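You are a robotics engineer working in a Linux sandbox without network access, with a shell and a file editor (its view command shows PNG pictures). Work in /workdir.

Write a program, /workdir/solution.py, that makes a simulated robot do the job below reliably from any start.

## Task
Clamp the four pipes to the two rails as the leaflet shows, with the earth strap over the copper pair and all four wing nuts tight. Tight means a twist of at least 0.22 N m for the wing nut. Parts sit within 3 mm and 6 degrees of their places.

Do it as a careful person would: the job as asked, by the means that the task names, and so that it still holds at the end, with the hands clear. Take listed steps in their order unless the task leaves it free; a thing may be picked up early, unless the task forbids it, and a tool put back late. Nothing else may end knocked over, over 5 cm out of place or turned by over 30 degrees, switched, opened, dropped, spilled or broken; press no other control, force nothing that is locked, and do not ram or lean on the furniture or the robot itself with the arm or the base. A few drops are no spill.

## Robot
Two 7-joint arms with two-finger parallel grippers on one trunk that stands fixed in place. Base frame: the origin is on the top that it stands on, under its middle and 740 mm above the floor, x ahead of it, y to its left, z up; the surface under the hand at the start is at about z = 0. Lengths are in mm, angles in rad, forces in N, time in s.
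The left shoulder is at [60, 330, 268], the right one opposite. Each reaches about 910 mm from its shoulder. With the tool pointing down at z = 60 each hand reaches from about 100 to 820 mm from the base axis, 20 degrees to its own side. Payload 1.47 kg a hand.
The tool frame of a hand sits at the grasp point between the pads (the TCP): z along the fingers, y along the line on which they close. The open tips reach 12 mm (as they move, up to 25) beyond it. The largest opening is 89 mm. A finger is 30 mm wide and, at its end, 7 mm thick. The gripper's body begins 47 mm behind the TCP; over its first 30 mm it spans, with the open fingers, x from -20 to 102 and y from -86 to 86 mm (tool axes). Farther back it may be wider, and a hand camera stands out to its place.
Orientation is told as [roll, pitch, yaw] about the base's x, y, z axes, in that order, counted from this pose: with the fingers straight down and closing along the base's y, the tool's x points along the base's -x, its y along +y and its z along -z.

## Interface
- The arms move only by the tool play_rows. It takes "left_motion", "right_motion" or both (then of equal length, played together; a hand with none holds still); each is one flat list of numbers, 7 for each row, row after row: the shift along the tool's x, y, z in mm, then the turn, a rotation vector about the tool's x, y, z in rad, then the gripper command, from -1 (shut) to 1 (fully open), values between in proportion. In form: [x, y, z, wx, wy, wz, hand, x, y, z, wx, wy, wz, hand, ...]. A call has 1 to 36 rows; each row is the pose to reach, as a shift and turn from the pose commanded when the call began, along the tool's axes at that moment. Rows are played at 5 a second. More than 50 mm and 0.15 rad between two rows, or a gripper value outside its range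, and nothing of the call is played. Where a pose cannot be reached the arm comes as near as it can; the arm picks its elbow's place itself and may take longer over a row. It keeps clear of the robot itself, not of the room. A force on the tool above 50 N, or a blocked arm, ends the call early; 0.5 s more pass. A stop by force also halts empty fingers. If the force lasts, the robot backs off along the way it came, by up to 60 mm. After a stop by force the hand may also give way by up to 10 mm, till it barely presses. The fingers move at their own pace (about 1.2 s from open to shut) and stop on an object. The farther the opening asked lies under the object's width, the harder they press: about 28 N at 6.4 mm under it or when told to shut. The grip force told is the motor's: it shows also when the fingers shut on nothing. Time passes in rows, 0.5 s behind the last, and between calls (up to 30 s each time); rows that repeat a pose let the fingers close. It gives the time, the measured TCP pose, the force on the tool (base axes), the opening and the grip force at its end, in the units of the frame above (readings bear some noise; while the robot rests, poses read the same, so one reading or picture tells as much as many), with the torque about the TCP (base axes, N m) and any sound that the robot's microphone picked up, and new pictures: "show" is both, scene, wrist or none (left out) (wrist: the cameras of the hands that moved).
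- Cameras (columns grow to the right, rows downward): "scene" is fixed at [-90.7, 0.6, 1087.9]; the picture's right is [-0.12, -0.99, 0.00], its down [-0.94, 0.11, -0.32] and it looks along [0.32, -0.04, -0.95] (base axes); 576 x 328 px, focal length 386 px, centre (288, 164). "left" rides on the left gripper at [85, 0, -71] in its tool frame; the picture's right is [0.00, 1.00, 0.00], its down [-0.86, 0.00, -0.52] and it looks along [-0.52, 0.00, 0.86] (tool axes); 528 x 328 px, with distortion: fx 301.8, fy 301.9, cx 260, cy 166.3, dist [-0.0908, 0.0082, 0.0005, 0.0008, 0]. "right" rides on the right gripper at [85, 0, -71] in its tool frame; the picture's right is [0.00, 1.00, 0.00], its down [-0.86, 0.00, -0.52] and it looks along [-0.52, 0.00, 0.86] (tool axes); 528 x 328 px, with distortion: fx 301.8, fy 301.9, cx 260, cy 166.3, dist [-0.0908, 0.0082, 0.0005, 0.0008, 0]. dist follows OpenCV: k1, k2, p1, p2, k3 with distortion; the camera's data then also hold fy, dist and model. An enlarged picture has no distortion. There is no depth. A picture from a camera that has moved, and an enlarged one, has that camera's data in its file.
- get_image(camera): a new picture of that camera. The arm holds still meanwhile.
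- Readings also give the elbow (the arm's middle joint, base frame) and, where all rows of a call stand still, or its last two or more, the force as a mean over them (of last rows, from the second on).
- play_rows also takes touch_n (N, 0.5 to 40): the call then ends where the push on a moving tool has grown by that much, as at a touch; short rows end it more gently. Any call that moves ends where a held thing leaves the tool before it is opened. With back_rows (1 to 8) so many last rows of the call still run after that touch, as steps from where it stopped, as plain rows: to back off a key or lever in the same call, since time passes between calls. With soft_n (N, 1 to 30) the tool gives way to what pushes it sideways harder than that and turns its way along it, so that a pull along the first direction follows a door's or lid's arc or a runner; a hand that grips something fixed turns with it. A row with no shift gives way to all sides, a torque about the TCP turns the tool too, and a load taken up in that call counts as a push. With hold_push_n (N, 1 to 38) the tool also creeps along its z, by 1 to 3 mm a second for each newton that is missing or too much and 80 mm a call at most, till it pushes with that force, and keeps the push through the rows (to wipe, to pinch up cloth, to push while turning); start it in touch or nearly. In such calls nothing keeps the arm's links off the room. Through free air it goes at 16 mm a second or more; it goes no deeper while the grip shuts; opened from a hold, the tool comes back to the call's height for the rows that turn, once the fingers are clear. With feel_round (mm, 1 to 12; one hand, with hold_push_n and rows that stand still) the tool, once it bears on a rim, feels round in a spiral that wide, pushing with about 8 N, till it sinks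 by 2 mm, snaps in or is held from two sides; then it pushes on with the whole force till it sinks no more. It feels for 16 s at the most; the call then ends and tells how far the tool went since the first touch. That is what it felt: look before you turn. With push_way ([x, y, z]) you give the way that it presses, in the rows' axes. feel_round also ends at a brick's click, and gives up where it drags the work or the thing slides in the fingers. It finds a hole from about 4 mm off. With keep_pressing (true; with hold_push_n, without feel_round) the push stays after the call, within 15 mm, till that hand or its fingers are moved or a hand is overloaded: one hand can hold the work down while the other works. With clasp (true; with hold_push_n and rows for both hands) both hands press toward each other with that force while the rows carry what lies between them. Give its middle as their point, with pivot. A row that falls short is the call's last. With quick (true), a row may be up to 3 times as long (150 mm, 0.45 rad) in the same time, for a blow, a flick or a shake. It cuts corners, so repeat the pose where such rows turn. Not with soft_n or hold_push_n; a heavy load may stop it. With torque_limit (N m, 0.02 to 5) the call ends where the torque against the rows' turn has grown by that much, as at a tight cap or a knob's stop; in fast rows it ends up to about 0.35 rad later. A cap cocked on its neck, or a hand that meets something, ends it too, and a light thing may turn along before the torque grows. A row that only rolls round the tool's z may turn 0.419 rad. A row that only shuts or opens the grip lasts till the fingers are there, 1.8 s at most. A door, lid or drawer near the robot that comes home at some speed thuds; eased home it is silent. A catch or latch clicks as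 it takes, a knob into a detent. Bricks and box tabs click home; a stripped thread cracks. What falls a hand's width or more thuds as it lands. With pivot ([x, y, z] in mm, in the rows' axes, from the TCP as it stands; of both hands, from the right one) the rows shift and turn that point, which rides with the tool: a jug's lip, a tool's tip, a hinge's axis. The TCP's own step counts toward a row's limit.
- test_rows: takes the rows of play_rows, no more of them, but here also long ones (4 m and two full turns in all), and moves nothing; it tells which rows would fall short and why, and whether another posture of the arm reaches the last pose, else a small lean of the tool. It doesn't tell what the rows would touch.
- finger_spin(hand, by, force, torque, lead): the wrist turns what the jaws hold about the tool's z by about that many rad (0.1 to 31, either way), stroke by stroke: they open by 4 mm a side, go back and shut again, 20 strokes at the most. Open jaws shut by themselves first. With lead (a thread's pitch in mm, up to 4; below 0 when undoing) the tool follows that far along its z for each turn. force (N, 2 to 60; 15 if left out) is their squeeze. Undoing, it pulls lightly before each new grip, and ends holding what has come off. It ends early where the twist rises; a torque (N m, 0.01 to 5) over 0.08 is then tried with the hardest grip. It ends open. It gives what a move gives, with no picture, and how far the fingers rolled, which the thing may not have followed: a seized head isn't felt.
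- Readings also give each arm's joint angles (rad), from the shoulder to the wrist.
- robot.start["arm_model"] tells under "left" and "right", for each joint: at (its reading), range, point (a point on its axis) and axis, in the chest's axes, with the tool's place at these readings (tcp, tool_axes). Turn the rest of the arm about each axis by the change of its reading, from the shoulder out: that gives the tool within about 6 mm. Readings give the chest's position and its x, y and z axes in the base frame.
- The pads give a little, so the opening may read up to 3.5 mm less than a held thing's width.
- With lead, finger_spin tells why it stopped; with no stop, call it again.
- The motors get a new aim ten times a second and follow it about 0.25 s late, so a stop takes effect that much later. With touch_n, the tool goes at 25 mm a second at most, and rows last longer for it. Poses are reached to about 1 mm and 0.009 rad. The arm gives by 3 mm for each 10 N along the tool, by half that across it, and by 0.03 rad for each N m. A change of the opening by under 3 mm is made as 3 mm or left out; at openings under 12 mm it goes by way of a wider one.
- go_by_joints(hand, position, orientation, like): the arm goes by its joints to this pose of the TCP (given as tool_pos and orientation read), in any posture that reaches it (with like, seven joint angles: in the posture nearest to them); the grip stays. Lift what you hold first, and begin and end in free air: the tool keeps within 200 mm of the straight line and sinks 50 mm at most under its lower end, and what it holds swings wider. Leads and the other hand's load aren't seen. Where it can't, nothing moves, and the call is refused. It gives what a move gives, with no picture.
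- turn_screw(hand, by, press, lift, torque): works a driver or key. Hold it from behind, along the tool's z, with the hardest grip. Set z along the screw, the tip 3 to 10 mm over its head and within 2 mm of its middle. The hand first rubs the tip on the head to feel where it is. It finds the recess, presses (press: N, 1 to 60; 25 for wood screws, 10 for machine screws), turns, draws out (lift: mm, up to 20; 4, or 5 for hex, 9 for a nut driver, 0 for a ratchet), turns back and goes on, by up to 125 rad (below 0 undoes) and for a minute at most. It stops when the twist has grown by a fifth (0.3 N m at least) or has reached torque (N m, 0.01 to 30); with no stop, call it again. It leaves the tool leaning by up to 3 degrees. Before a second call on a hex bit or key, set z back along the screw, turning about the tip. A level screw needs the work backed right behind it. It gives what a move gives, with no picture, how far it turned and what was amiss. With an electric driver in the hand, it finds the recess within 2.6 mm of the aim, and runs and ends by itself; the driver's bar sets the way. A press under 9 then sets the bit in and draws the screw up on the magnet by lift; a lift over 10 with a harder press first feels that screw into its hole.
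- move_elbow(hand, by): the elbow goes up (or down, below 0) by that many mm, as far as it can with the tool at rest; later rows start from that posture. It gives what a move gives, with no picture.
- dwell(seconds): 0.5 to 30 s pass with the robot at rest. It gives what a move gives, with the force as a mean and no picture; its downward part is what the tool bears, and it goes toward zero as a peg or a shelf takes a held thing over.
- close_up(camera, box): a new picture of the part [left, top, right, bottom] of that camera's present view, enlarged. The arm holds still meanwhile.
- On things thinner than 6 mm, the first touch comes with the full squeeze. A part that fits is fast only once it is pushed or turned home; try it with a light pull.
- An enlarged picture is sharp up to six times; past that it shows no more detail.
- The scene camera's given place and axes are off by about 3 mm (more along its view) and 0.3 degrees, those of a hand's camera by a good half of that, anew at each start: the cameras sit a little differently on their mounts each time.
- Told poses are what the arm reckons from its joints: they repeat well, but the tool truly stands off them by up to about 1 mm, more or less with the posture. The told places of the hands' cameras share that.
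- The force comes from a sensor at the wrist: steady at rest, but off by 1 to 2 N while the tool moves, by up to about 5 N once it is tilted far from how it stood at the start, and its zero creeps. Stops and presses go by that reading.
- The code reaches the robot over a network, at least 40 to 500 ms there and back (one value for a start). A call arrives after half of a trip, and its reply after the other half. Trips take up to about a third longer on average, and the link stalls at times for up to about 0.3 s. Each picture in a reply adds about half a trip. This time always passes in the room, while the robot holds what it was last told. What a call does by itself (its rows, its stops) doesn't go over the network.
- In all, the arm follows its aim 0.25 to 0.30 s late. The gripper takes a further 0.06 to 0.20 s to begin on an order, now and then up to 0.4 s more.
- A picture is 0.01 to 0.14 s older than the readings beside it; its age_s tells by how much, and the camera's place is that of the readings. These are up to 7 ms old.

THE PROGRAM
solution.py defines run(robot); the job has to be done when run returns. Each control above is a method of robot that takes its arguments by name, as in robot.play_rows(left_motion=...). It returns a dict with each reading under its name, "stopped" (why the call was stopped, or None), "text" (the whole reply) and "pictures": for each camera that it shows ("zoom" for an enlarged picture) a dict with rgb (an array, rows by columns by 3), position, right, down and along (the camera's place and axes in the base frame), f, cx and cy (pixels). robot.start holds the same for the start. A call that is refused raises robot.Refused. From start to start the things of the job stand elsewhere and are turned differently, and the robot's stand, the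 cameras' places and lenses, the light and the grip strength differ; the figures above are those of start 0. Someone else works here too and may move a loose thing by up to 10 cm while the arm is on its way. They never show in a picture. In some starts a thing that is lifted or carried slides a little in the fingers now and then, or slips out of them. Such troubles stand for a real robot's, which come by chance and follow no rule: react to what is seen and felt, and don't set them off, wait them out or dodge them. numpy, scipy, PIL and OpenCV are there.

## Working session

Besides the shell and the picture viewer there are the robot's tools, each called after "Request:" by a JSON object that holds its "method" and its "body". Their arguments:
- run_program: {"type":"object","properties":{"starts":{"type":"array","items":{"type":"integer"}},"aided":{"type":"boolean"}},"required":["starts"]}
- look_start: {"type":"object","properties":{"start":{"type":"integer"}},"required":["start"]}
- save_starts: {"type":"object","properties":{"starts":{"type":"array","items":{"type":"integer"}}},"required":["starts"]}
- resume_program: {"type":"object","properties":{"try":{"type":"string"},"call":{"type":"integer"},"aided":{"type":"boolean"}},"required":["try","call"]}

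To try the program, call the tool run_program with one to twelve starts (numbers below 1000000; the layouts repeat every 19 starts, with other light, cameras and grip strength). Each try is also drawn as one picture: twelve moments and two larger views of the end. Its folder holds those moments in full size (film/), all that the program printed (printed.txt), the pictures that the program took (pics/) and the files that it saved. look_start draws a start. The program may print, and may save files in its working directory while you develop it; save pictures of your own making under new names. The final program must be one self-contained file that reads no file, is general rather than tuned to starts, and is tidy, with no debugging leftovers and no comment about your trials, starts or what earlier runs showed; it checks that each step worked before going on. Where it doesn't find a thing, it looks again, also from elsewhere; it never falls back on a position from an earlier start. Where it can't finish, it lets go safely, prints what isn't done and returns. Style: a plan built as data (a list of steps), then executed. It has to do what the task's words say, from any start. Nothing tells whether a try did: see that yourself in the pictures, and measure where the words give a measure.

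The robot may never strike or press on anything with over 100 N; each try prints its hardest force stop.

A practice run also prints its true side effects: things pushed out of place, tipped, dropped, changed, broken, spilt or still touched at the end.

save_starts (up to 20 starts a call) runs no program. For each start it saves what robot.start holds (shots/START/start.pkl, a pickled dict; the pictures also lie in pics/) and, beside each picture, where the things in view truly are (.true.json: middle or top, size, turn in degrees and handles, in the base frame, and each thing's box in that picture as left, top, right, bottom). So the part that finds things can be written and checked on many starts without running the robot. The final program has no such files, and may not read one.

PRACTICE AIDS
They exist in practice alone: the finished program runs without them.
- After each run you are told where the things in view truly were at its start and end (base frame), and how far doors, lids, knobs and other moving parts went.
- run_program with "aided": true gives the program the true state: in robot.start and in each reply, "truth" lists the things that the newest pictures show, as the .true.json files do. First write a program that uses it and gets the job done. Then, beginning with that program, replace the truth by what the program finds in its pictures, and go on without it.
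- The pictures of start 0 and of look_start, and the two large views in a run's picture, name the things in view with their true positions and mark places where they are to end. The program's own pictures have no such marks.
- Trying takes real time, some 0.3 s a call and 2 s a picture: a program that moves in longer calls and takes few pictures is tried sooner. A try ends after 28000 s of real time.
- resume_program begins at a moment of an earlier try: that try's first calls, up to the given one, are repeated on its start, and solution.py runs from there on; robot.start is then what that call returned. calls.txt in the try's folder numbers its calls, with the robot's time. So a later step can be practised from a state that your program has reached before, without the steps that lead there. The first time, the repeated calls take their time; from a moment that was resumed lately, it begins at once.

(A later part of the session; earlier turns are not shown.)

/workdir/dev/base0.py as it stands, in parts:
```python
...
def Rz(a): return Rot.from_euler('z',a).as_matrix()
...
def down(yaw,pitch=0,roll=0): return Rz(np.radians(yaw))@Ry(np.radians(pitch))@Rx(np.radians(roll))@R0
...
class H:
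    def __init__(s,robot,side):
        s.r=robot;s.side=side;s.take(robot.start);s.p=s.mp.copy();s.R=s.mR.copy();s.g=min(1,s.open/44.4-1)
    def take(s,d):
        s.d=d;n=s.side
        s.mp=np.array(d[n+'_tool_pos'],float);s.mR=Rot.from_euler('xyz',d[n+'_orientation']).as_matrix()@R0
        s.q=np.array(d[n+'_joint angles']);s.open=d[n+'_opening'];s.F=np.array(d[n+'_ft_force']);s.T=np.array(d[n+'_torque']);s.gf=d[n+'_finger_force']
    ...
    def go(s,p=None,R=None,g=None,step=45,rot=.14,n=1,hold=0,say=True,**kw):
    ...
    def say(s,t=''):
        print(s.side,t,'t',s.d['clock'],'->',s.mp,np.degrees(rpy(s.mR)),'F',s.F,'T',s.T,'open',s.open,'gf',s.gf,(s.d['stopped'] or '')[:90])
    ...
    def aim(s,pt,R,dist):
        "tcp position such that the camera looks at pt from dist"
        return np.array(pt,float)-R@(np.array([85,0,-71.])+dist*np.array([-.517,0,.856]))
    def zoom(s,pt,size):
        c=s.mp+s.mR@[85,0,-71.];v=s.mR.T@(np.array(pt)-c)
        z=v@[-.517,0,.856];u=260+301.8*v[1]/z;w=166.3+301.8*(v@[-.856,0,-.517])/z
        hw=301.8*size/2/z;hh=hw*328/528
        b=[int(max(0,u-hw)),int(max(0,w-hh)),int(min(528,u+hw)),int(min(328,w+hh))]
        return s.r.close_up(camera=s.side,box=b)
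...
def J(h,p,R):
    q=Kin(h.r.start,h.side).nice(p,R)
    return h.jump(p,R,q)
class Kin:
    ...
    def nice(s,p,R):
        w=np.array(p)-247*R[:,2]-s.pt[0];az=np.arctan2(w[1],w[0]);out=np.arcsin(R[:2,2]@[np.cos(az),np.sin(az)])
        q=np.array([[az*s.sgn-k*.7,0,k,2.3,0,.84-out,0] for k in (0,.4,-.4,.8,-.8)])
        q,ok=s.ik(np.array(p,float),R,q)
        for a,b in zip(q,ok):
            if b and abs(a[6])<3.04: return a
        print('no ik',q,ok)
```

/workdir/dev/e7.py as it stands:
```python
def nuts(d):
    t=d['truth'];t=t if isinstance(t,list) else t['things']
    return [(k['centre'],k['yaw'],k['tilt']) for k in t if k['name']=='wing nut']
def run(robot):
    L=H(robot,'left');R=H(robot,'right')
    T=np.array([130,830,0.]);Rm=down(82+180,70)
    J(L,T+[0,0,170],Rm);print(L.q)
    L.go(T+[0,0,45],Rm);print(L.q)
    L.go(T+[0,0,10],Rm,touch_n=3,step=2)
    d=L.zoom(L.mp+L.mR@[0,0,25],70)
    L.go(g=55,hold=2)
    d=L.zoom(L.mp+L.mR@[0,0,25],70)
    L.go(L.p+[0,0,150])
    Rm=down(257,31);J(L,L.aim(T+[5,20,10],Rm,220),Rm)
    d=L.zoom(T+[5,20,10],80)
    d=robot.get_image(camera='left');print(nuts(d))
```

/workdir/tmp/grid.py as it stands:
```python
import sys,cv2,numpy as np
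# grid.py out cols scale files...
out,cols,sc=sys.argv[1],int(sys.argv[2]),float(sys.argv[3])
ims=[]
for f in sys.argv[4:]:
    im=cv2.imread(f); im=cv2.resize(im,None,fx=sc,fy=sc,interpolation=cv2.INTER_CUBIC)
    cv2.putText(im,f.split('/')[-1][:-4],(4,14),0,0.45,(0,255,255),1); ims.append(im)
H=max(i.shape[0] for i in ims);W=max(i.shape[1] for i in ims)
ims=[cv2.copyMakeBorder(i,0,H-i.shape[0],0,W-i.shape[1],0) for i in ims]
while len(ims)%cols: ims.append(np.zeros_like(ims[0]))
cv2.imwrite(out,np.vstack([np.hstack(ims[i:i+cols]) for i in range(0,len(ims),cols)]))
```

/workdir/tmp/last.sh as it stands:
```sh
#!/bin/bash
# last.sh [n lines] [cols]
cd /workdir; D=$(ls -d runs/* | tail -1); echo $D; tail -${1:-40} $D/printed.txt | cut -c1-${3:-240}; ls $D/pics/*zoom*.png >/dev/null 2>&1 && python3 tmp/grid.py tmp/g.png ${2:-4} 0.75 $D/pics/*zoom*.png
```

```bash
cd /workdir; python3 - <<'E'
s=open('dev/base0.py').read()
s=s.replace("q=np.array([[az*s.sgn-k*.7,0,k,2.3,0,.84-out,0] for k in (0,.4,-.4,.8,-.8)])","q=np.array([[az*s.sgn-k*.7,0,k,2.3,j,1.2,0] for k in (0,.4,-.4,.8,-.8) for j in (0,1.3,-1.3)])")
s=s.replace("if b and abs(a[6])<3.04: return a","if b and abs(a[6])<3.04 and a[5]>0: return a")
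open('dev/base0.py','w').write(s)
s=open('dev/e7.py').read()
s=s.replace("T=np.array([130,830,0.]);Rm=down(82+180,70)","T=np.array([200,700,0.]);Rm=down(180,70)").replace("down(257,31)","down(200,31)").replace("[5,20,10]","[20,0,10]")
open('dev/e7.py','w').write(s)
E
cat dev/base0.py dev/e7.py > solution.py
```

```text
(no output)
```

Request:
{"method": "resume_program", "body": {"try": "010_start5", "call": 31, "aided": true}}

```text
start 5: the program ran to its end; ended at 70 s after 10 calls; force stops 0; side effects: none; picture: runs/012_start5/film.png
truly, at the start (base frame, mm): small clamp saddle middle [94.0, 88.0, 11.0], turned 179.0 degrees; small clamp top middle [143.0, -33.0, 11.0], turned -49.0 degrees; hot copper pipe middle [340.0, 303.0, 17.0], turned -90.0 degrees; small clamp saddle middle [238.0, -129.0, 11.0], turned -36.0 degrees; small clamp top middle [614.0, -203.0, 11.0], turned -65.0 degrees; cold copper pipe middle [340.0, 353.0, 17.0], turned -90.0 degrees; large clamp saddle middle [103.0, -153.0, 14.0], turned -60.0 degrees; large clamp top middle [380.0, -107.0, 13.0], turned 170.0 degrees; waste pipe middle [340.0, 408.0, 22.0], turned -90.0 degrees; large clamp saddle middle [251.0, -381.0, 14.0], turned -97.0 degrees; large clamp top middle [407.0, -324.0, 13.0], turned 108.0 degrees; waste pipe middle [340.0, 469.0, 22.0], turned -90.0 degrees; earth strap middle [150.0, 248.0, 10.0], turned -4.0 degrees; wing nut middle [35.0, 176.0, 7.0], turned -54.0 degrees; wing nut middle [135.0, 175.0, 7.0], turned 30.0 degrees; wing nut middle [447.0, 4.0, 7.0], turned -2.0 degrees
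truly, at the end (base frame, mm): small clamp saddle middle [94.0, 88.0, 11.0], turned 179.0 degrees; small clamp top middle [276.0, 153.0, 54.0], turned -90.0 degrees; hot copper pipe middle [340.0, 303.0, 17.0], turned -90.0 degrees; small clamp saddle middle [275.0, 152.0, 32.0], turned -90.0 degrees; small clamp top middle [614.0, -203.0, 11.0], turned -65.0 degrees; cold copper pipe middle [340.0, 353.0, 17.0], turned -90.0 degrees; large clamp saddle middle [103.0, -153.0, 14.0], turned -60.0 degrees; large clamp top middle [380.0, -107.0, 13.0], turned 170.0 degrees; waste pipe middle [340.0, 408.0, 22.0], turned -90.0 degrees; large clamp saddle middle [251.0, -381.0, 14.0], turned -97.0 degrees; large clamp top middle [407.0, -324.0, 13.0], turned 108.0 degrees; waste pipe middle [340.0, 469.0, 22.0], turned -90.0 degrees; earth strap middle [150.0, 248.0, 10.0], turned -4.0 degrees; wing nut middle [35.0, 176.0, 7.0], turned -54.0 degrees; wing nut middle [240.0, 671.0, 6.0], turned 6.0 degrees; wing nut middle [447.0, 4.0, 7.0], turned -2.0 degrees
left jump t 61.6 -> [199.9 700.5 170.3] [  0.11  70.02 179.91] F [ 0.1 -0.4 -0.7] T [ 0.09 -0.03  0.03] open 38.9 gf 27.9 
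[-1.71  0.1  -0.07  2.45  1.2   1.4  -2.56]
left go [200. 700.  45.] t 63.4 -> [199.7 699.   44.4] [   0.29   70.02 -179.51] F [ 0.3 -0.2 -0.4] T [0.08 0.01 0.01] open 38.9 gf 0.0 
[-1.76  0.48  0.    2.38  1.29  1.29 -2.85]
left go [200. 700.  10.] t 64.8 -> [199.9 699.3  40.8] [   0.23   70.02 -179.62] F [ 0.3 -0.4  0.2] T [0.1  0.04 0.05] open 38.9 gf 0.1 stopped in row 4 (left hand): the force on the tool changed by as much as was asked; the c
left go [199.9 699.3  40.8] t 66.6 -> [199.9 699.3  41.2] [  -0.11   70.02 -179.91] F [ 0.3 -0.7  1.7] T [0.13 0.01 0.  ] open 54.8 gf 0.0 
left go [199.9 699.3 190.8] t 68.2 -> [200.  698.9 191.2] [   0.29   69.9  -179.51] F [ 0.1 -0.2 -0.6] T [ 0.07 -0.03  0.  ] open 54.8 gf 0.0 
left jump t 70.0 -> [186.6 687.5 125.6] [   0.23   31.   -159.91] F [0.1 0.  0.1] T [0.04 0.02 0.02] open 54.8 gf 0.1 
[([35.0, 176.0, 7.0], -54.0, 100), ([240.0, 671.0, 6.0], 6.0, 114), ([447.0, 4.0, 7.0], -2.0, 100)]
```

```bash
cd /workdir; tmp/last.sh 0 3; tail -3 runs/012*/calls.txt
```

```text
runs/012_start5
39 70.0 s go_by_joints
40 70.0 s close_up
41 70.2 s get_image
```

View /workdir/tmp/g.png

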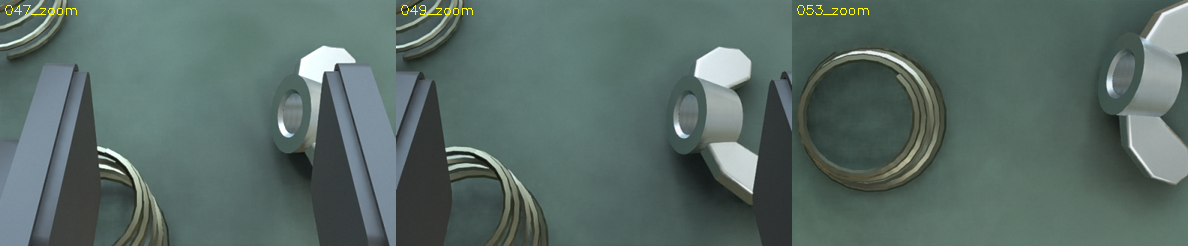

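```bash
cd /workdir; sed -i 's/s.g=min(1,s.open\/44.4-1)/s.g=-1 if s.gf>10 else min(1,s.open\/44.4-1)/' dev/base0.py; sed -i 's/\[200,700,0.\]/[200,590,0.]/; s/down(180,70)/down(200,70)/' dev/e7.py
cat dev/base0.py dev/e7.py > solution.py
```

```text
(no output)
```

Request:
{"method": "resume_program", "body": {"try": "010_start5", "call": 31, "aided": true}}

```text
start 5: the program crashed; ended at 58 s after 1 calls; force stops 0; side effects: pc nut2 is still touched; picture: runs/013_start5/film.png
truly, at the start (base frame, mm): small clamp saddle middle [94.0, 88.0, 11.0], turned 179.0 degrees; small clamp top middle [143.0, -33.0, 11.0], turned -49.0 degrees; hot copper pipe middle [340.0, 303.0, 17.0], turned -90.0 degrees; small clamp saddle middle [238.0, -129.0, 11.0], turned -36.0 degrees; small clamp top middle [614.0, -203.0, 11.0], turned -65.0 degrees; cold copper pipe middle [340.0, 353.0, 17.0], turned -90.0 degrees; large clamp saddle middle [103.0, -153.0, 14.0], turned -60.0 degrees; large clamp top middle [380.0, -107.0, 13.0], turned 170.0 degrees; waste pipe middle [340.0, 408.0, 22.0], turned -90.0 degrees; large clamp saddle middle [251.0, -381.0, 14.0], turned -97.0 degrees; large clamp top middle [407.0, -324.0, 13.0], turned 108.0 degrees; waste pipe middle [340.0, 469.0, 22.0], turned -90.0 degrees; earth strap middle [150.0, 248.0, 10.0], turned -4.0 degrees; wing nut middle [35.0, 176.0, 7.0], turned -54.0 degrees; wing nut middle [135.0, 175.0, 7.0], turned 30.0 degrees; wing nut middle [447.0, 4.0, 7.0], turned -2.0 degrees
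truly, at the end (base frame, mm): small clamp saddle middle [94.0, 88.0, 11.0], turned 179.0 degrees; small clamp top middle [276.0, 153.0, 54.0], turned -90.0 degrees; hot copper pipe middle [340.0, 303.0, 17.0], turned -90.0 degrees; small clamp saddle middle [275.0, 152.0, 32.0], turned -90.0 degrees; small clamp top middle [614.0, -203.0, 11.0], turned -65.0 degrees; cold copper pipe middle [340.0, 353.0, 17.0], turned -90.0 degrees; large clamp saddle middle [103.0, -153.0, 14.0], turned -60.0 degrees; large clamp top middle [380.0, -107.0, 13.0], turned 170.0 degrees; waste pipe middle [340.0, 408.0, 22.0], turned -90.0 degrees; large clamp saddle middle [251.0, -381.0, 14.0], turned -97.0 degrees; large clamp top middle [407.0, -324.0, 13.0], turned 108.0 degrees; waste pipe middle [340.0, 469.0, 22.0], turned -90.0 degrees; earth strap middle [150.0, 248.0, 10.0], turned -4.0 degrees; wing nut middle [35.0, 176.0, 7.0], turned -54.0 degrees; wing nut middle [291.0, 497.0, 231.0], turned 110.0 degrees; wing nut middle [447.0, 4.0, 7.0], turned -2.0 degrees
Traceback (most recent call last):
  File "solution.py", line 117, in run
    J(L,T+[0,0,170],Rm);print(L.q)
    ~^^^^^^^^^^^^^^^^^^
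  File "solution.py", line 81, in J
    return h.jump(p,R,q)
           ~~~~~~^^^^^^^
  File "solution.py", line 38, in jump
    d=s.r.go_by_joints(hand=s.side,position=[float(v) for v in p],orientation=[float(v) for v in rpy(R)],**kw)
Refused: it found no way there; nothing moved
```

```bash
cd /workdir; tmp/last.sh 0 3; tail -3 runs/013*/calls.txt; cat runs/013*/pics/*zoom.json
```

```text
runs/013_start5
29 54.1 s play_rows
30 54.2 s close_up
31 57.9 s go_by_jointscat: 'runs/013*/pics/*zoom.json': No such file or directory
```

View /workdir/tmp/g.png

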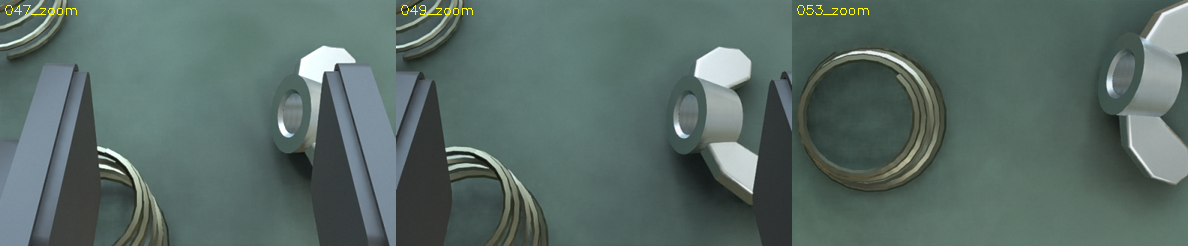

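```bash
cd /workdir; sed -i 's/\[200,590,0.\]/[130,730,0.]/; s/down(200,70)/down(185,70)/' dev/e7.py
cat dev/base0.py dev/e7.py > solution.py
```

```text
(no output)
```

Request:
{"method": "resume_program", "body": {"try": "010_start5", "call": 31, "aided": true}}

```text
start 5: the program crashed; ended at 62 s after 2 calls; force stops 0; side effects: none; picture: runs/014_start5/film.png
truly, at the start (base frame, mm): small clamp saddle middle [94.0, 88.0, 11.0], turned 179.0 degrees; small clamp top middle [143.0, -33.0, 11.0], turned -49.0 degrees; hot copper pipe middle [340.0, 303.0, 17.0], turned -90.0 degrees; small clamp saddle middle [238.0, -129.0, 11.0], turned -36.0 degrees; small clamp top middle [614.0, -203.0, 11.0], turned -65.0 degrees; cold copper pipe middle [340.0, 353.0, 17.0], turned -90.0 degrees; large clamp saddle middle [103.0, -153.0, 14.0], turned -60.0 degrees; large clamp top middle [380.0, -107.0, 13.0], turned 170.0 degrees; waste pipe middle [340.0, 408.0, 22.0], turned -90.0 degrees; large clamp saddle middle [251.0, -381.0, 14.0], turned -97.0 degrees; large clamp top middle [407.0, -324.0, 13.0], turned 108.0 degrees; waste pipe middle [340.0, 469.0, 22.0], turned -90.0 degrees; earth strap middle [150.0, 248.0, 10.0], turned -4.0 degrees; wing nut middle [35.0, 176.0, 7.0], turned -54.0 degrees; wing nut middle [135.0, 175.0, 7.0], turned 30.0 degrees; wing nut middle [447.0, 4.0, 7.0], turned -2.0 degrees
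truly, at the end (base frame, mm): small clamp saddle middle [94.0, 88.0, 11.0], turned 179.0 degrees; small clamp top middle [276.0, 153.0, 54.0], turned -90.0 degrees; hot copper pipe middle [340.0, 303.0, 17.0], turned -90.0 degrees; small clamp saddle middle [275.0, 152.0, 32.0], turned -90.0 degrees; small clamp top middle [614.0, -203.0, 11.0], turned -65.0 degrees; cold copper pipe middle [340.0, 353.0, 17.0], turned -90.0 degrees; large clamp saddle middle [103.0, -153.0, 14.0], turned -60.0 degrees; large clamp top middle [380.0, -107.0, 13.0], turned 170.0 degrees; waste pipe middle [340.0, 408.0, 22.0], turned -90.0 degrees; large clamp saddle middle [251.0, -381.0, 14.0], turned -97.0 degrees; large clamp top middle [407.0, -324.0, 13.0], turned 108.0 degrees; waste pipe middle [340.0, 469.0, 22.0], turned -90.0 degrees; earth strap middle [150.0, 248.0, 10.0], turned -4.0 degrees; wing nut middle [35.0, 176.0, 7.0], turned -54.0 degrees; wing nut middle [76.0, 752.0, 6.0], turned 176.0 degrees; wing nut middle [447.0, 4.0, 7.0], turned -2.0 degrees
left jump t 61.5 -> [129.4 730.4 169.8] [  -0.4    70.02 -175.38] F [ 0.1 -0.5 -0.6] T [ 0.1  -0.02  0.05] open 38.9 gf 0.8 
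[-1.91  0.18 -0.05  2.34  1.14  1.46 -2.55]
left go [130. 730.  45.] t 62.4 -> [130.  729.6 128.5] [  -0.29   70.13 -175.38] F [ 0.3 -0.4 -0.7] T [ 0.1  -0.03  0.03] open 0.0 gf 10.0 stopped in row 2 (left hand): the held thing left the tool; the commanded pose is now the 
    TEXT ['heard: thud', 'stopped in row 2 (left hand): the held thing left the tool; the commanded pose is now the measured one']
[-1.89  0.29 -0.05  2.33  1.16  1.42 -2.64]
Traceback (most recent call last):
  File "solution.py", line 119, in run
    L.go(T+[0,0,10],Rm,touch_n=3,step=2)
    ~~~~^^^^^^^^^^^^^^^^^^^^^^^^^^^^^^^^
  File "solution.py", line 25, in go
    assert len(rows)<=36,len(rows)
           ^^^^^^^^^^^^^
AssertionError: 60
```

```bash
cd /workdir; tmp/last.sh 0 3; tail -3 runs/014*/calls.txt; cat runs/014*/pics/*zoom.json
```

```text
runs/014_start5
31 57.9 s go_by_joints
32 61.5 s go_by_joints
33 62.4 s play_rowscat: 'runs/014*/pics/*zoom.json': No such file or directory
```

View /workdir/tmp/g.png

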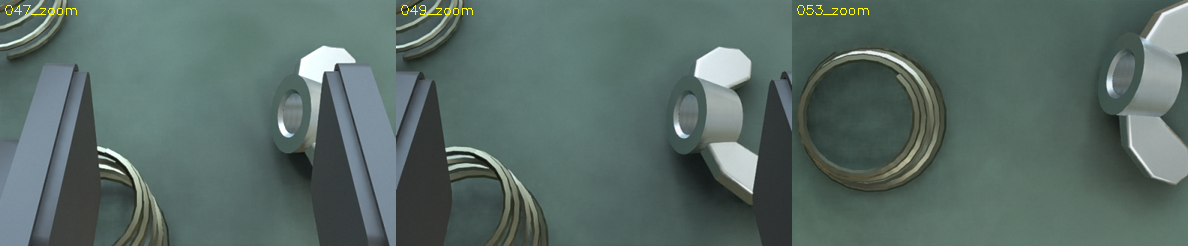

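```bash
cd /workdir; sed -i 's/^cd \/workdir; D=/cd \/workdir; rm -f tmp\/g.png; D=/' tmp/last.sh; cat > dev/e7.py <<'E'
def nuts(d):
    t=d['truth'];t=t if isinstance(t,list) else t['things']
    return [(k['centre'],k['yaw'],k['tilt']) for k in t if k['name']=='wing nut']
def run(robot):
    L=H(robot,'left');R=H(robot,'right')
    T=np.array([130,730,0.]);Rm=down(185,70)
    L.zoom(L.mp+L.mR@[0,0,25],70)
    J(L,T+[0,0,170],down(185,0))
    L.zoom(L.mp+L.mR@[0,0,25],70)
    L.go(T+[0,0,80],down(185,35))
    L.zoom(L.mp+L.mR@[0,0,25],70)
    L.go(T+[0,0,45],Rm);print(L.q)
    L.zoom(L.mp+L.mR@[0,0,25],70)
    L.go(T+[0,0,10],Rm,touch_n=3,step=2)
    d=L.zoom(L.mp+L.mR@[0,0,25],70)
    L.go(g=55,hold=2)
    d=L.zoom(L.mp+L.mR@[0,0,25],70)
    L.go(L.p+[0,0,150])
    Rm=down(200,31);J(L,L.aim(T+[20,0,10],Rm,220),Rm)
    d=L.zoom(T+[20,0,10],80)
    d=robot.get_image(camera='left');print(nuts(d))
E
cat dev/base0.py dev/e7.py > solution.py
```

```text
(no output)
```

Request:
{"method": "resume_program", "body": {"try": "010_start5", "call": 31, "aided": true}}

```text
start 5: the program ran to its end; ended at 74 s after 15 calls; force stops 0; side effects: none; picture: runs/015_start5/film.png
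truly, at the start (base frame, mm): small clamp saddle middle [94.0, 88.0, 11.0], turned 179.0 degrees; small clamp top middle [143.0, -33.0, 11.0], turned -49.0 degrees; hot copper pipe middle [340.0, 303.0, 17.0], turned -90.0 degrees; small clamp saddle middle [238.0, -129.0, 11.0], turned -36.0 degrees; small clamp top middle [614.0, -203.0, 11.0], turned -65.0 degrees; cold copper pipe middle [340.0, 353.0, 17.0], turned -90.0 degrees; large clamp saddle middle [103.0, -153.0, 14.0], turned -60.0 degrees; large clamp top middle [380.0, -107.0, 13.0], turned 170.0 degrees; waste pipe middle [340.0, 408.0, 22.0], turned -90.0 degrees; large clamp saddle middle [251.0, -381.0, 14.0], turned -97.0 degrees; large clamp top middle [407.0, -324.0, 13.0], turned 108.0 degrees; waste pipe middle [340.0, 469.0, 22.0], turned -90.0 degrees; earth strap middle [150.0, 248.0, 10.0], turned -4.0 degrees; wing nut middle [35.0, 176.0, 7.0], turned -54.0 degrees; wing nut middle [135.0, 175.0, 7.0], turned 30.0 degrees; wing nut middle [447.0, 4.0, 7.0], turned -2.0 degrees
truly, at the end (base frame, mm): small clamp saddle middle [94.0, 88.0, 11.0], turned 179.0 degrees; small clamp top middle [276.0, 153.0, 54.0], turned -90.0 degrees; hot copper pipe middle [340.0, 303.0, 17.0], turned -90.0 degrees; small clamp saddle middle [275.0, 152.0, 32.0], turned -90.0 degrees; small clamp top middle [614.0, -203.0, 11.0], turned -65.0 degrees; cold copper pipe middle [340.0, 353.0, 17.0], turned -90.0 degrees; large clamp saddle middle [103.0, -153.0, 14.0], turned -60.0 degrees; large clamp top middle [380.0, -107.0, 13.0], turned 170.0 degrees; waste pipe middle [340.0, 408.0, 22.0], turned -90.0 degrees; large clamp saddle middle [251.0, -381.0, 14.0], turned -97.0 degrees; large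 clamp top middle [407.0, -324.0, 13.0], turned 108.0 degrees; waste pipe middle [340.0, 469.0, 22.0], turned -90.0 degrees; earth strap middle [150.0, 248.0, 10.0], turned -4.0 degrees; wing nut middle [35.0, 176.0, 7.0], turned -54.0 degrees; wing nut middle [139.0, 730.0, 11.0], turned 94.0 degrees; wing nut middle [447.0, 4.0, 7.0], turned -2.0 degrees
left jump t 60.9 -> [130.5 729.2 170.1] [  -0.11    0.11 -174.81] F [-0.1 -0.2 -0.4] T [ 0.03 -0.01  0.  ] open 38.9 gf 27.2 
left go [130. 730.  80.] t 62.9 -> [130.  730.1  80.4] [   0.17   35.01 -175.21] F [-0.2 -0.5 -0.6] T [ 0.09 -0.04  0.04] open 38.9 gf 27.1 
left go [130. 730.  45.] t 64.8 -> [129.5 730.6  44.7] [  -0.11   69.9  -175.21] F [ 0.3 -0.3 -0.4] T [0.09 0.03 0.03] open 38.9 gf 27.5 
[-1.75  0.55 -0.19  2.26  1.25  1.41 -2.83]
left go [130. 730.  10.] t 67.6 -> [129.4 730.4  28.7] [  -0.11   69.9  -175.21] F [ 0.4 -0.4  0.4] T [0.08 0.02 0.01] open 38.9 gf 27.2 stopped in row 10 (left hand): the force on the tool changed by as much as was asked; the 
left go [129.4 730.4  28.7] t 70.2 -> [129.4 730.4  28.7] [  -0.11   69.9  -175.21] F [ 0.2 -0.2 -0.3] T [0.08 0.02 0.02] open 54.8 gf 0.1 
left go [129.4 730.4 178.7] t 71.8 -> [129.4 730.6 179. ] [   0.     69.79 -175.1 ] F [-0.2 -0.2 -0.3] T [ 0.09 -0.01  0.03] open 54.8 gf 0.0 
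left jump t 73.5 -> [116.2 718.  125.3] [   0.23   30.88 -160.03] F [ 0.  -0.1 -0.2] T [0.06 0.01 0.02] open 54.8 gf 0.0 
[([35.0, 176.0, 7.0], -54.0, 100), ([139.0, 730.0, 11.0], 94.0, 0), ([447.0, 4.0, 7.0], -2.0, 100)]
```

```bash
cd /workdir; tmp/last.sh 0 4; tail -3 runs/015*/calls.txt; cat $(ls runs/015*/pics/*zoom.json | tail -1)
```

```text
runs/015_start5
44 73.5 s go_by_joints
45 73.6 s close_up
46 73.8 s get_image
{"position": [151.0, 730.5, 230.3], "right": [0.3415, -0.9399, 0.0035], "down": [-0.9399, -0.3415, 0.0042], "along": [-0.0027, -0.0047, -1.0], "f": 1442.5, "cx": 268.8, "cy": 170.5, "age_s": 0.048}
```

View /workdir/tmp/g.png

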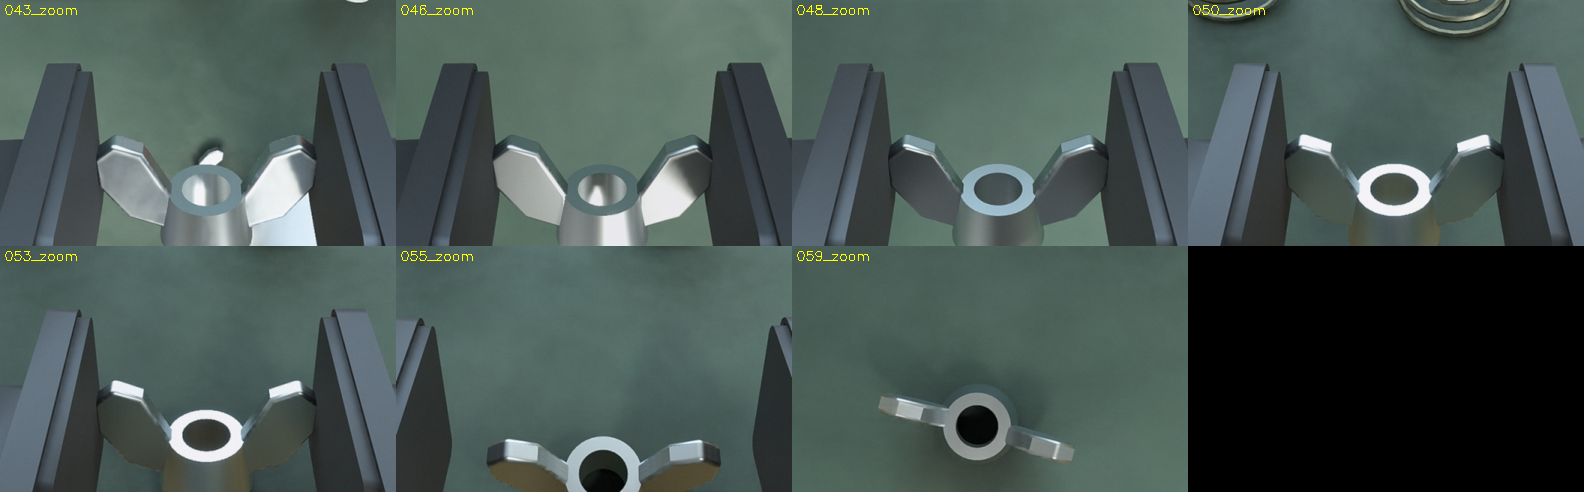

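```bash
cd /workdir; cat > dev/e8.py <<'E'
def nuts(d):
    t=d['truth'];t=t if isinstance(t,list) else t['things']
    return [(k['centre'],k['yaw'],k['tilt']) for k in t if k['name']=='wing nut']
def run(robot):
    L=H(robot,'left');R=H(robot,'right')
    T=np.array([139,730,0.]);Rm=down(274)
    J(L,T+[0,0,120],Rm)
    L.go(T+[0,0,36],Rm,g=25,hold=3)
    L.zoom(L.mp+L.mR@[0,0,25],70)
    L.go(g=0,hold=2)
    L.go(T+[0,0,170])
    L.zoom(L.mp+L.mR@[0,0,25],70)
    S=np.array([275,152,0.]);Rm=down(220)
    J(L,S+[0,0,170],Rm);print(L.q)
    L.go(S+[0,0,120],Rm,hold=2)
    L.zoom(L.mp+L.mR@[0,0,30],70)
    L.go(S+[0,0,100],Rm,touch_n=3,step=1)
    d=L.zoom(L.mp+L.mR@[0,0,30],70)
    for i in range(3):
        L.go(L.p,Rz(-np.pi/2)@L.R,rot=.2,hold_push_n=5);print(L.q)
        d=L.zoom(L.mp+L.mR@[0,0,30],70)
    L.go(L.p+[0,0,3],touch_n=3,step=.5)
    d=robot.get_image(camera='left');print(nuts(d))
E
cat dev/base0.py dev/e8.py > solution.py
```

```text
(no output)
```

Request:
{"method": "resume_program", "body": {"try": "015_start5", "call": 44, "aided": true}}

```text
start 5: the program ran to its end; ended at 97 s after 19 calls; force stops 0; side effects: pc nut2 is still touched; picture: runs/016_start5/film.png
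truly, at the start (base frame, mm): small clamp saddle middle [94.0, 88.0, 11.0], turned 179.0 degrees; small clamp top middle [143.0, -33.0, 11.0], turned -49.0 degrees; hot copper pipe middle [340.0, 303.0, 17.0], turned -90.0 degrees; small clamp saddle middle [238.0, -129.0, 11.0], turned -36.0 degrees; small clamp top middle [614.0, -203.0, 11.0], turned -65.0 degrees; cold copper pipe middle [340.0, 353.0, 17.0], turned -90.0 degrees; large clamp saddle middle [103.0, -153.0, 14.0], turned -60.0 degrees; large clamp top middle [380.0, -107.0, 13.0], turned 170.0 degrees; waste pipe middle [340.0, 408.0, 22.0], turned -90.0 degrees; large clamp saddle middle [251.0, -381.0, 14.0], turned -97.0 degrees; large clamp top middle [407.0, -324.0, 13.0], turned 108.0 degrees; waste pipe middle [340.0, 469.0, 22.0], turned -90.0 degrees; earth strap middle [150.0, 248.0, 10.0], turned -4.0 degrees; wing nut middle [35.0, 176.0, 7.0], turned -54.0 degrees; wing nut middle [135.0, 175.0, 7.0], turned 30.0 degrees; wing nut middle [447.0, 4.0, 7.0], turned -2.0 degrees
truly, at the end (base frame, mm): small clamp saddle middle [94.0, 88.0, 11.0], turned 179.0 degrees; small clamp top middle [276.0, 153.0, 54.0], turned -90.0 degrees; hot copper pipe middle [340.0, 303.0, 17.0], turned -90.0 degrees; small clamp saddle middle [275.0, 152.0, 32.0], turned -90.0 degrees; small clamp top middle [614.0, -203.0, 11.0], turned -65.0 degrees; cold copper pipe middle [340.0, 353.0, 17.0], turned -90.0 degrees; large clamp saddle middle [103.0, -153.0, 14.0], turned -60.0 degrees; large clamp top middle [380.0, -107.0, 13.0], turned 170.0 degrees; waste pipe middle [340.0, 408.0, 22.0], turned -90.0 degrees; large clamp saddle middle [251.0, -381.0, 14.0], turned -97.0 degrees; large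 clamp top middle [407.0, -324.0, 13.0], turned 108.0 degrees; waste pipe middle [340.0, 469.0, 22.0], turned -90.0 degrees; earth strap middle [150.0, 248.0, 10.0], turned -4.0 degrees; wing nut middle [35.0, 176.0, 7.0], turned -54.0 degrees; wing nut middle [275.0, 152.0, 85.0], turned 130.0 degrees; wing nut middle [447.0, 4.0, 7.0], turned -2.0 degrees
left jump t 76.8 -> [139.6 730.1 119.4] [  0.23  -0.29 -86.  ] F [ 0.   0.  -0.3] T [ 0.   -0.01  0.  ] open 54.8 gf 0.2 
left go [139. 730.  36.] t 78.4 -> [138.  730.   36.4] [ -0.29   0.4  -86.  ] F [-0.1 -0.1 -0.1] T [ 0.02 -0.03  0.  ] open 24.8 gf 0.0 
left go [139. 730.  36.] t 80.4 -> [138.  730.   36.4] [ -0.29   0.4  -86.  ] F [-0.1 -0.1 -0.1] T [ 0.02 -0.02  0.  ] open 4.1 gf 26.1 
left go [139. 730. 170.] t 81.6 -> [138.3 730.1 171.1] [ -0.17   0.52 -86.  ] F [-0.4  0.1 -0.4] T [ 0.   -0.06  0.  ] open 4.1 gf 26.0 
left jump t 85.0 -> [274.2 151.4 170.3] [  -0.11   -0.11 -139.8 ] F [ 0.   0.  -0.3] T [ 0.   -0.01  0.01] open 4.1 gf 25.6 
[ 0.66 -0.62  0.03  2.76  0.02  1.    1.38]
left go [275. 152. 120.] t 86.5 -> [276.  152.8 119.4] [   0.     -0.11 -140.2 ] F [-0.1 -0.1 -0.3] T [ 0.02 -0.03  0.  ] open 4.1 gf 25.7 
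left go [275. 152. 100.] t 88.0 -> [276.  152.5 118. ] [   0.     -0.11 -140.2 ] F [-0.9 -0.4  0.1] T [ 0.   -0.02  0.01] open 4.1 gf 25.6 stopped in row 4 (left hand): the force on the tool changed by as much as was asked; the c
left go [276.  152.5 118. ] t 90.4 -> [275.1 152.2 113.5] [  0.11   0.   129.72] F [-6.1 -1.8  5.4] T [-0.01  0.11  0.04] open 4.1 gf 25.5 
[ 0.91 -0.5  -0.24  2.85 -0.16  0.78 -0.07]
left go [275.1 152.2 113.5] t 92.8 -> [274.9 152.2 113.1] [-0.06 -0.11 39.48] F [-5.6 -0.8  5.8] T [-0.07  0.13  0.04] open 4.1 gf 26.3 
[ 1.17 -0.55 -0.52  2.85 -0.37  0.81 -1.48]
left go [274.9 152.2 113.1] t 95.3 -> [274.5 152.4 112.8] [ -0.11  -0.11 -50.31] F [-4.3 -1.8  3.3] T [-0.1   0.11  0.04] open 4.1 gf 26.2 
[ 1.43 -0.66 -0.8   2.83 -0.59  0.9  -2.88]
left go [274.5 152.4 115.8] t 96.9 -> [274.6 152.4 112.8] [ -0.06  -0.11 -50.42] F [-3.5  0.   1.3] T [-0.06  0.    0.04] open 4.1 gf 26.2 stopped in row 4 (left hand): the force on the tool changed by as much as was asked; the c
[([35.0, 176.0, 7.0], -54.0, 100), ([275.0, 152.0, 85.0], 130.0, 0), ([447.0, 4.0, 7.0], -2.0, 100)]
```

```bash
cd /workdir; tmp/last.sh 0 4; tail -14 runs/016*/calls.txt
```

```text
runs/016_start5
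50 81.7 s close_up
51 85.0 s go_by_joints
52 86.5 s play_rows
53 86.5 s close_up
54 88.0 s play_rows
55 88.1 s close_up
56 90.4 s play_rows
57 90.5 s close_up
58 92.8 s play_rows
59 92.9 s close_up
60 95.3 s play_rows
61 95.4 s close_up
62 96.9 s play_rows
63 97.0 s get_image
```

View /workdir/tmp/g.png

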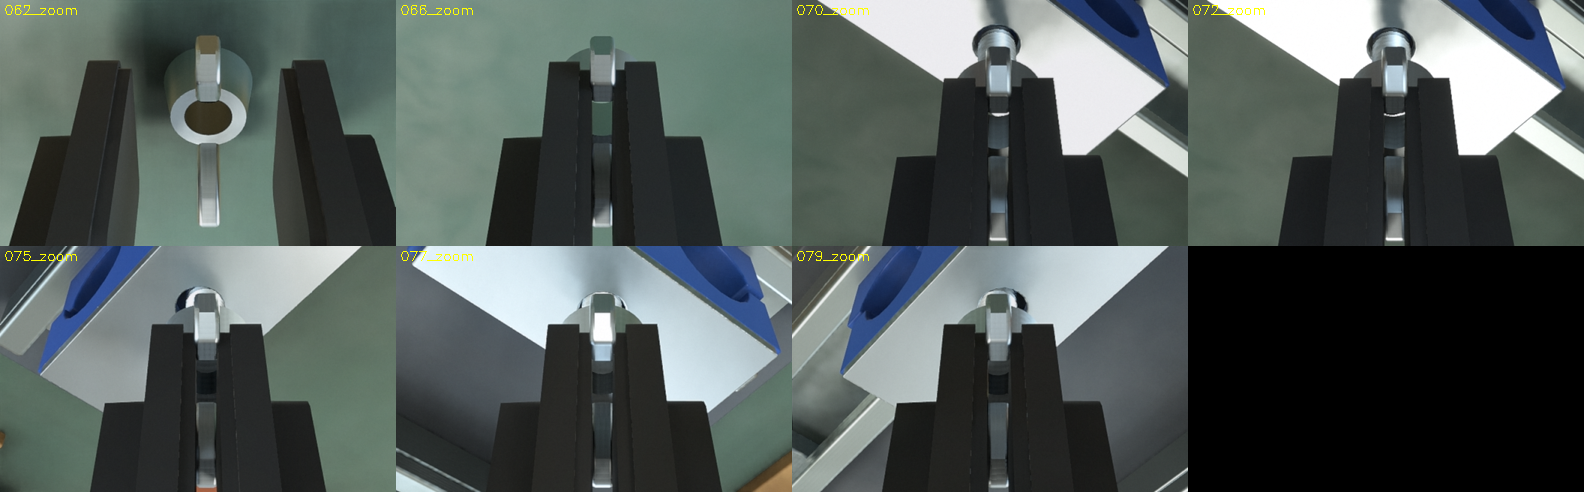

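```bash
cd /workdir; cat > dev/e9.py <<'E'
def nuts(d):
    t=d['truth'];t=t if isinstance(t,list) else t['things']
    return [(k['centre'],k['yaw'],k['tilt']) for k in t if k['name']=='wing nut' and k['centre'][2]>50]
def run(robot):
    L=H(robot,'left');R=H(robot,'right')
    L.go(L.p+[-.7,0,0],hold=2)
    for i in range(3): L.go(L.p+[0,0,1],hold=2)
    L.go(L.p+[0,0,-3],hold=2)
    d=robot.get_image(camera='left');print(nuts(d))
    L.go(g=52,hold=1)
    L.go(R=Rz(np.pi*.9999)@L.R,rot=.41);print(L.q)
    d=robot.get_image(camera='left');print(nuts(d))
    L.go(g=0,hold=1)
    for i in range(2):
        d=robot.finger_spin(hand='left',by=8,lead=1.25,torque=.3);L.take(d);L.say('spin');print([l for l in d['text'].split('\n') if not l.startswith(('left_','right_','clock','chest'))])
        d=robot.get_image(camera='left');print(nuts(d))
        L.zoom(L.mp+L.mR@[0,0,30],70)
E
cat dev/base0.py dev/e9.py > solution.py
```

```text
(no output)
```

Request:
{"method": "resume_program", "body": {"try": "016_start5", "call": 60, "aided": true}}

```text
start 5: the program ran to its end; ended at 190 s after 16 calls; force stops 0; side effects: none; picture: runs/017_start5/film.png
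truly, at the start (base frame, mm): small clamp saddle middle [94.0, 88.0, 11.0], turned 179.0 degrees; small clamp top middle [143.0, -33.0, 11.0], turned -49.0 degrees; hot copper pipe middle [340.0, 303.0, 17.0], turned -90.0 degrees; small clamp saddle middle [238.0, -129.0, 11.0], turned -36.0 degrees; small clamp top middle [614.0, -203.0, 11.0], turned -65.0 degrees; cold copper pipe middle [340.0, 353.0, 17.0], turned -90.0 degrees; large clamp saddle middle [103.0, -153.0, 14.0], turned -60.0 degrees; large clamp top middle [380.0, -107.0, 13.0], turned 170.0 degrees; waste pipe middle [340.0, 408.0, 22.0], turned -90.0 degrees; large clamp saddle middle [251.0, -381.0, 14.0], turned -97.0 degrees; large clamp top middle [407.0, -324.0, 13.0], turned 108.0 degrees; waste pipe middle [340.0, 469.0, 22.0], turned -90.0 degrees; earth strap middle [150.0, 248.0, 10.0], turned -4.0 degrees; wing nut middle [35.0, 176.0, 7.0], turned -54.0 degrees; wing nut middle [135.0, 175.0, 7.0], turned 30.0 degrees; wing nut middle [447.0, 4.0, 7.0], turned -2.0 degrees
truly, at the end (base frame, mm): small clamp saddle middle [94.0, 88.0, 11.0], turned 179.0 degrees; small clamp top middle [276.0, 153.0, 54.0], turned -90.0 degrees; hot copper pipe middle [340.0, 303.0, 17.0], turned -90.0 degrees; small clamp saddle middle [275.0, 152.0, 32.0], turned -90.0 degrees; small clamp top middle [614.0, -203.0, 11.0], turned -65.0 degrees; cold copper pipe middle [340.0, 353.0, 17.0], turned -90.0 degrees; large clamp saddle middle [103.0, -153.0, 14.0], turned -60.0 degrees; large clamp top middle [380.0, -107.0, 13.0], turned 170.0 degrees; waste pipe middle [340.0, 408.0, 22.0], turned -90.0 degrees; large clamp saddle middle [251.0, -381.0, 14.0], turned -97.0 degrees; large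 clamp top middle [407.0, -324.0, 13.0], turned 108.0 degrees; waste pipe middle [340.0, 469.0, 22.0], turned -90.0 degrees; earth strap middle [150.0, 248.0, 10.0], turned -4.0 degrees; wing nut middle [35.0, 176.0, 7.0], turned -54.0 degrees; wing nut middle [275.0, 152.0, 85.0], turned 112.0 degrees; wing nut middle [447.0, 4.0, 7.0], turned -2.0 degrees
left go [274.1 152.2 111.3] t 96.9 -> [274.9 152.2 111.3] [ -0.11  -0.11 -50.31] F [-4.7 -2.2  3. ] T [-0.06  0.08  0.05] open 4.1 gf 26.1 
left go [274.1 152.2 112.3] t 98.1 -> [274.9 152.2 111.2] [ -0.11  -0.11 -50.31] F [-4.6 -2.1  3. ] T [-0.07  0.11  0.04] open 4.1 gf 26.0 
left go [274.1 152.2 113.3] t 99.4 -> [274.8 152.1 111.2] [  0.    -0.11 -50.25] F [-3.4 -0.3  1. ] T [-0.06  0.06  0.03] open 4.1 gf 26.3 
left go [274.1 152.2 114.3] t 100.7 -> [274.8 152.2 111.3] [  0.    -0.11 -50.31] F [-2.6 -4.  -2.6] T [-0.12  0.05  0.03] open 4.1 gf 25.5 
left go [274.1 152.2 111.3] t 101.9 -> [274.9 152.1 111.2] [  0.     0.   -50.31] F [-4.4  0.7  3.7] T [-0.05  0.07  0.02] open 4.1 gf 26.3 
[([275.0, 152.0, 85.0], 130.0, 0)]
left go [274.1 152.2 111.3] t 104.3 -> [274.9 152.2 111.2] [  0.    -0.11 -50.31] F [ 0.1  0.  -0.2] T [0.   0.01 0.  ] open 51.6 gf 0.1 
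left go [274.1 152.2 111.3] t 106.5 -> [274.9 152.1 109.5] [ -0.11  -0.4  130.18] F [ 0.  -0.1 -0.3] T [ 0.02 -0.01  0.  ] open 51.6 gf 0.0 
[ 0.83 -0.48 -0.15  2.86 -0.1   0.77 -0.1 ]
[([275.0, 152.0, 85.0], 130.0, 0)]
left go [274.1 152.2 111.3] t 108.8 -> [274.6 152.  109.7] [  0.    -0.4  129.89] F [-1.5 -0.9  0.3] T [-0.02  0.01  0.02] open 4.1 gf 25.9 
left spin t 137.8 -> [274.2 151.7 109. ] [ 0.11 -0.52 30.71] F [-0.1  0.1 -0.3] T [-0.02 -0.01  0.  ] open 12.7 gf 0.0 
['fingers rolled: 7.994', 'strokes: 4']
[([275.0, 152.0, 85.0], 31.0, 0)]
left spin t 189.9 -> [274.9 151.1 109.1] [ -0.4   -0.69 112.53] F [-0.2  0.1 -0.3] T [ 0.   -0.04  0.  ] open 12.7 gf 0.1 
['fingers rolled: 7.994', 'strokes: 5']
[([275.0, 152.0, 85.0], 112.0, 0)]
```

```bash
cd /workdir; cat > dev/e9.py <<'E'
def nuts(d):
    t=d['truth'];t=t if isinstance(t,list) else t['things']
    return [(k['centre'],k['yaw'],k['tilt']) for k in t if k['name']=='wing nut' and k['centre'][2]>50]
def run(robot):
    L=H(robot,'left');R=H(robot,'right')
    def play(rows,**kw):
        d=robot.play_rows(left_motion=[float(v) for r in rows for v in r],**kw);L.take(d);L.say();return d
    for i in range(30):
        rows=[[0,0,.625*k/10,0,0,np.pi*k/10,-1] for k in range(1,11)]
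        d=play(rows+rows[-1:]*2,torque_limit=.2)
        if d['stopped']: print(d['stopped']);break
        robot.play_rows(left_motion=[float(v) for r in [[0,0,0,0,0,0,.15]]+[[0,0,0,0,0,-np.pi*k/8,.15] for k in range(1,9)]+[[0,0,0,0,0,-np.pi,.15],[0,0,0,0,0,-np.pi,-1]] for v in r])
        if i%5==0: print(nuts(robot.get_image(camera='left')))
    for i in range(8):
        play([[0,0,0,0,0,.03,-1]]*3)
    print(nuts(robot.get_image(camera='left')))
    play([[0,0,0,0,0,0,.15]]*2)
    print(nuts(robot.get_image(camera='left')))
E
cat dev/base0.py dev/e9.py > solution.py; grep -n . runs/017*/calls.txt | tail -10
```

```text
67:67 104.3 s play_rows
68:68 106.5 s play_rows
69:69 106.7 s get_image
70:70 108.8 s play_rows
71:71 137.8 s finger_spin
72:72 137.9 s get_image
73:73 138.1 s close_up
74:74 189.9 s finger_spin
75:75 190.0 s get_image
76:76 190.2 s close_up
```

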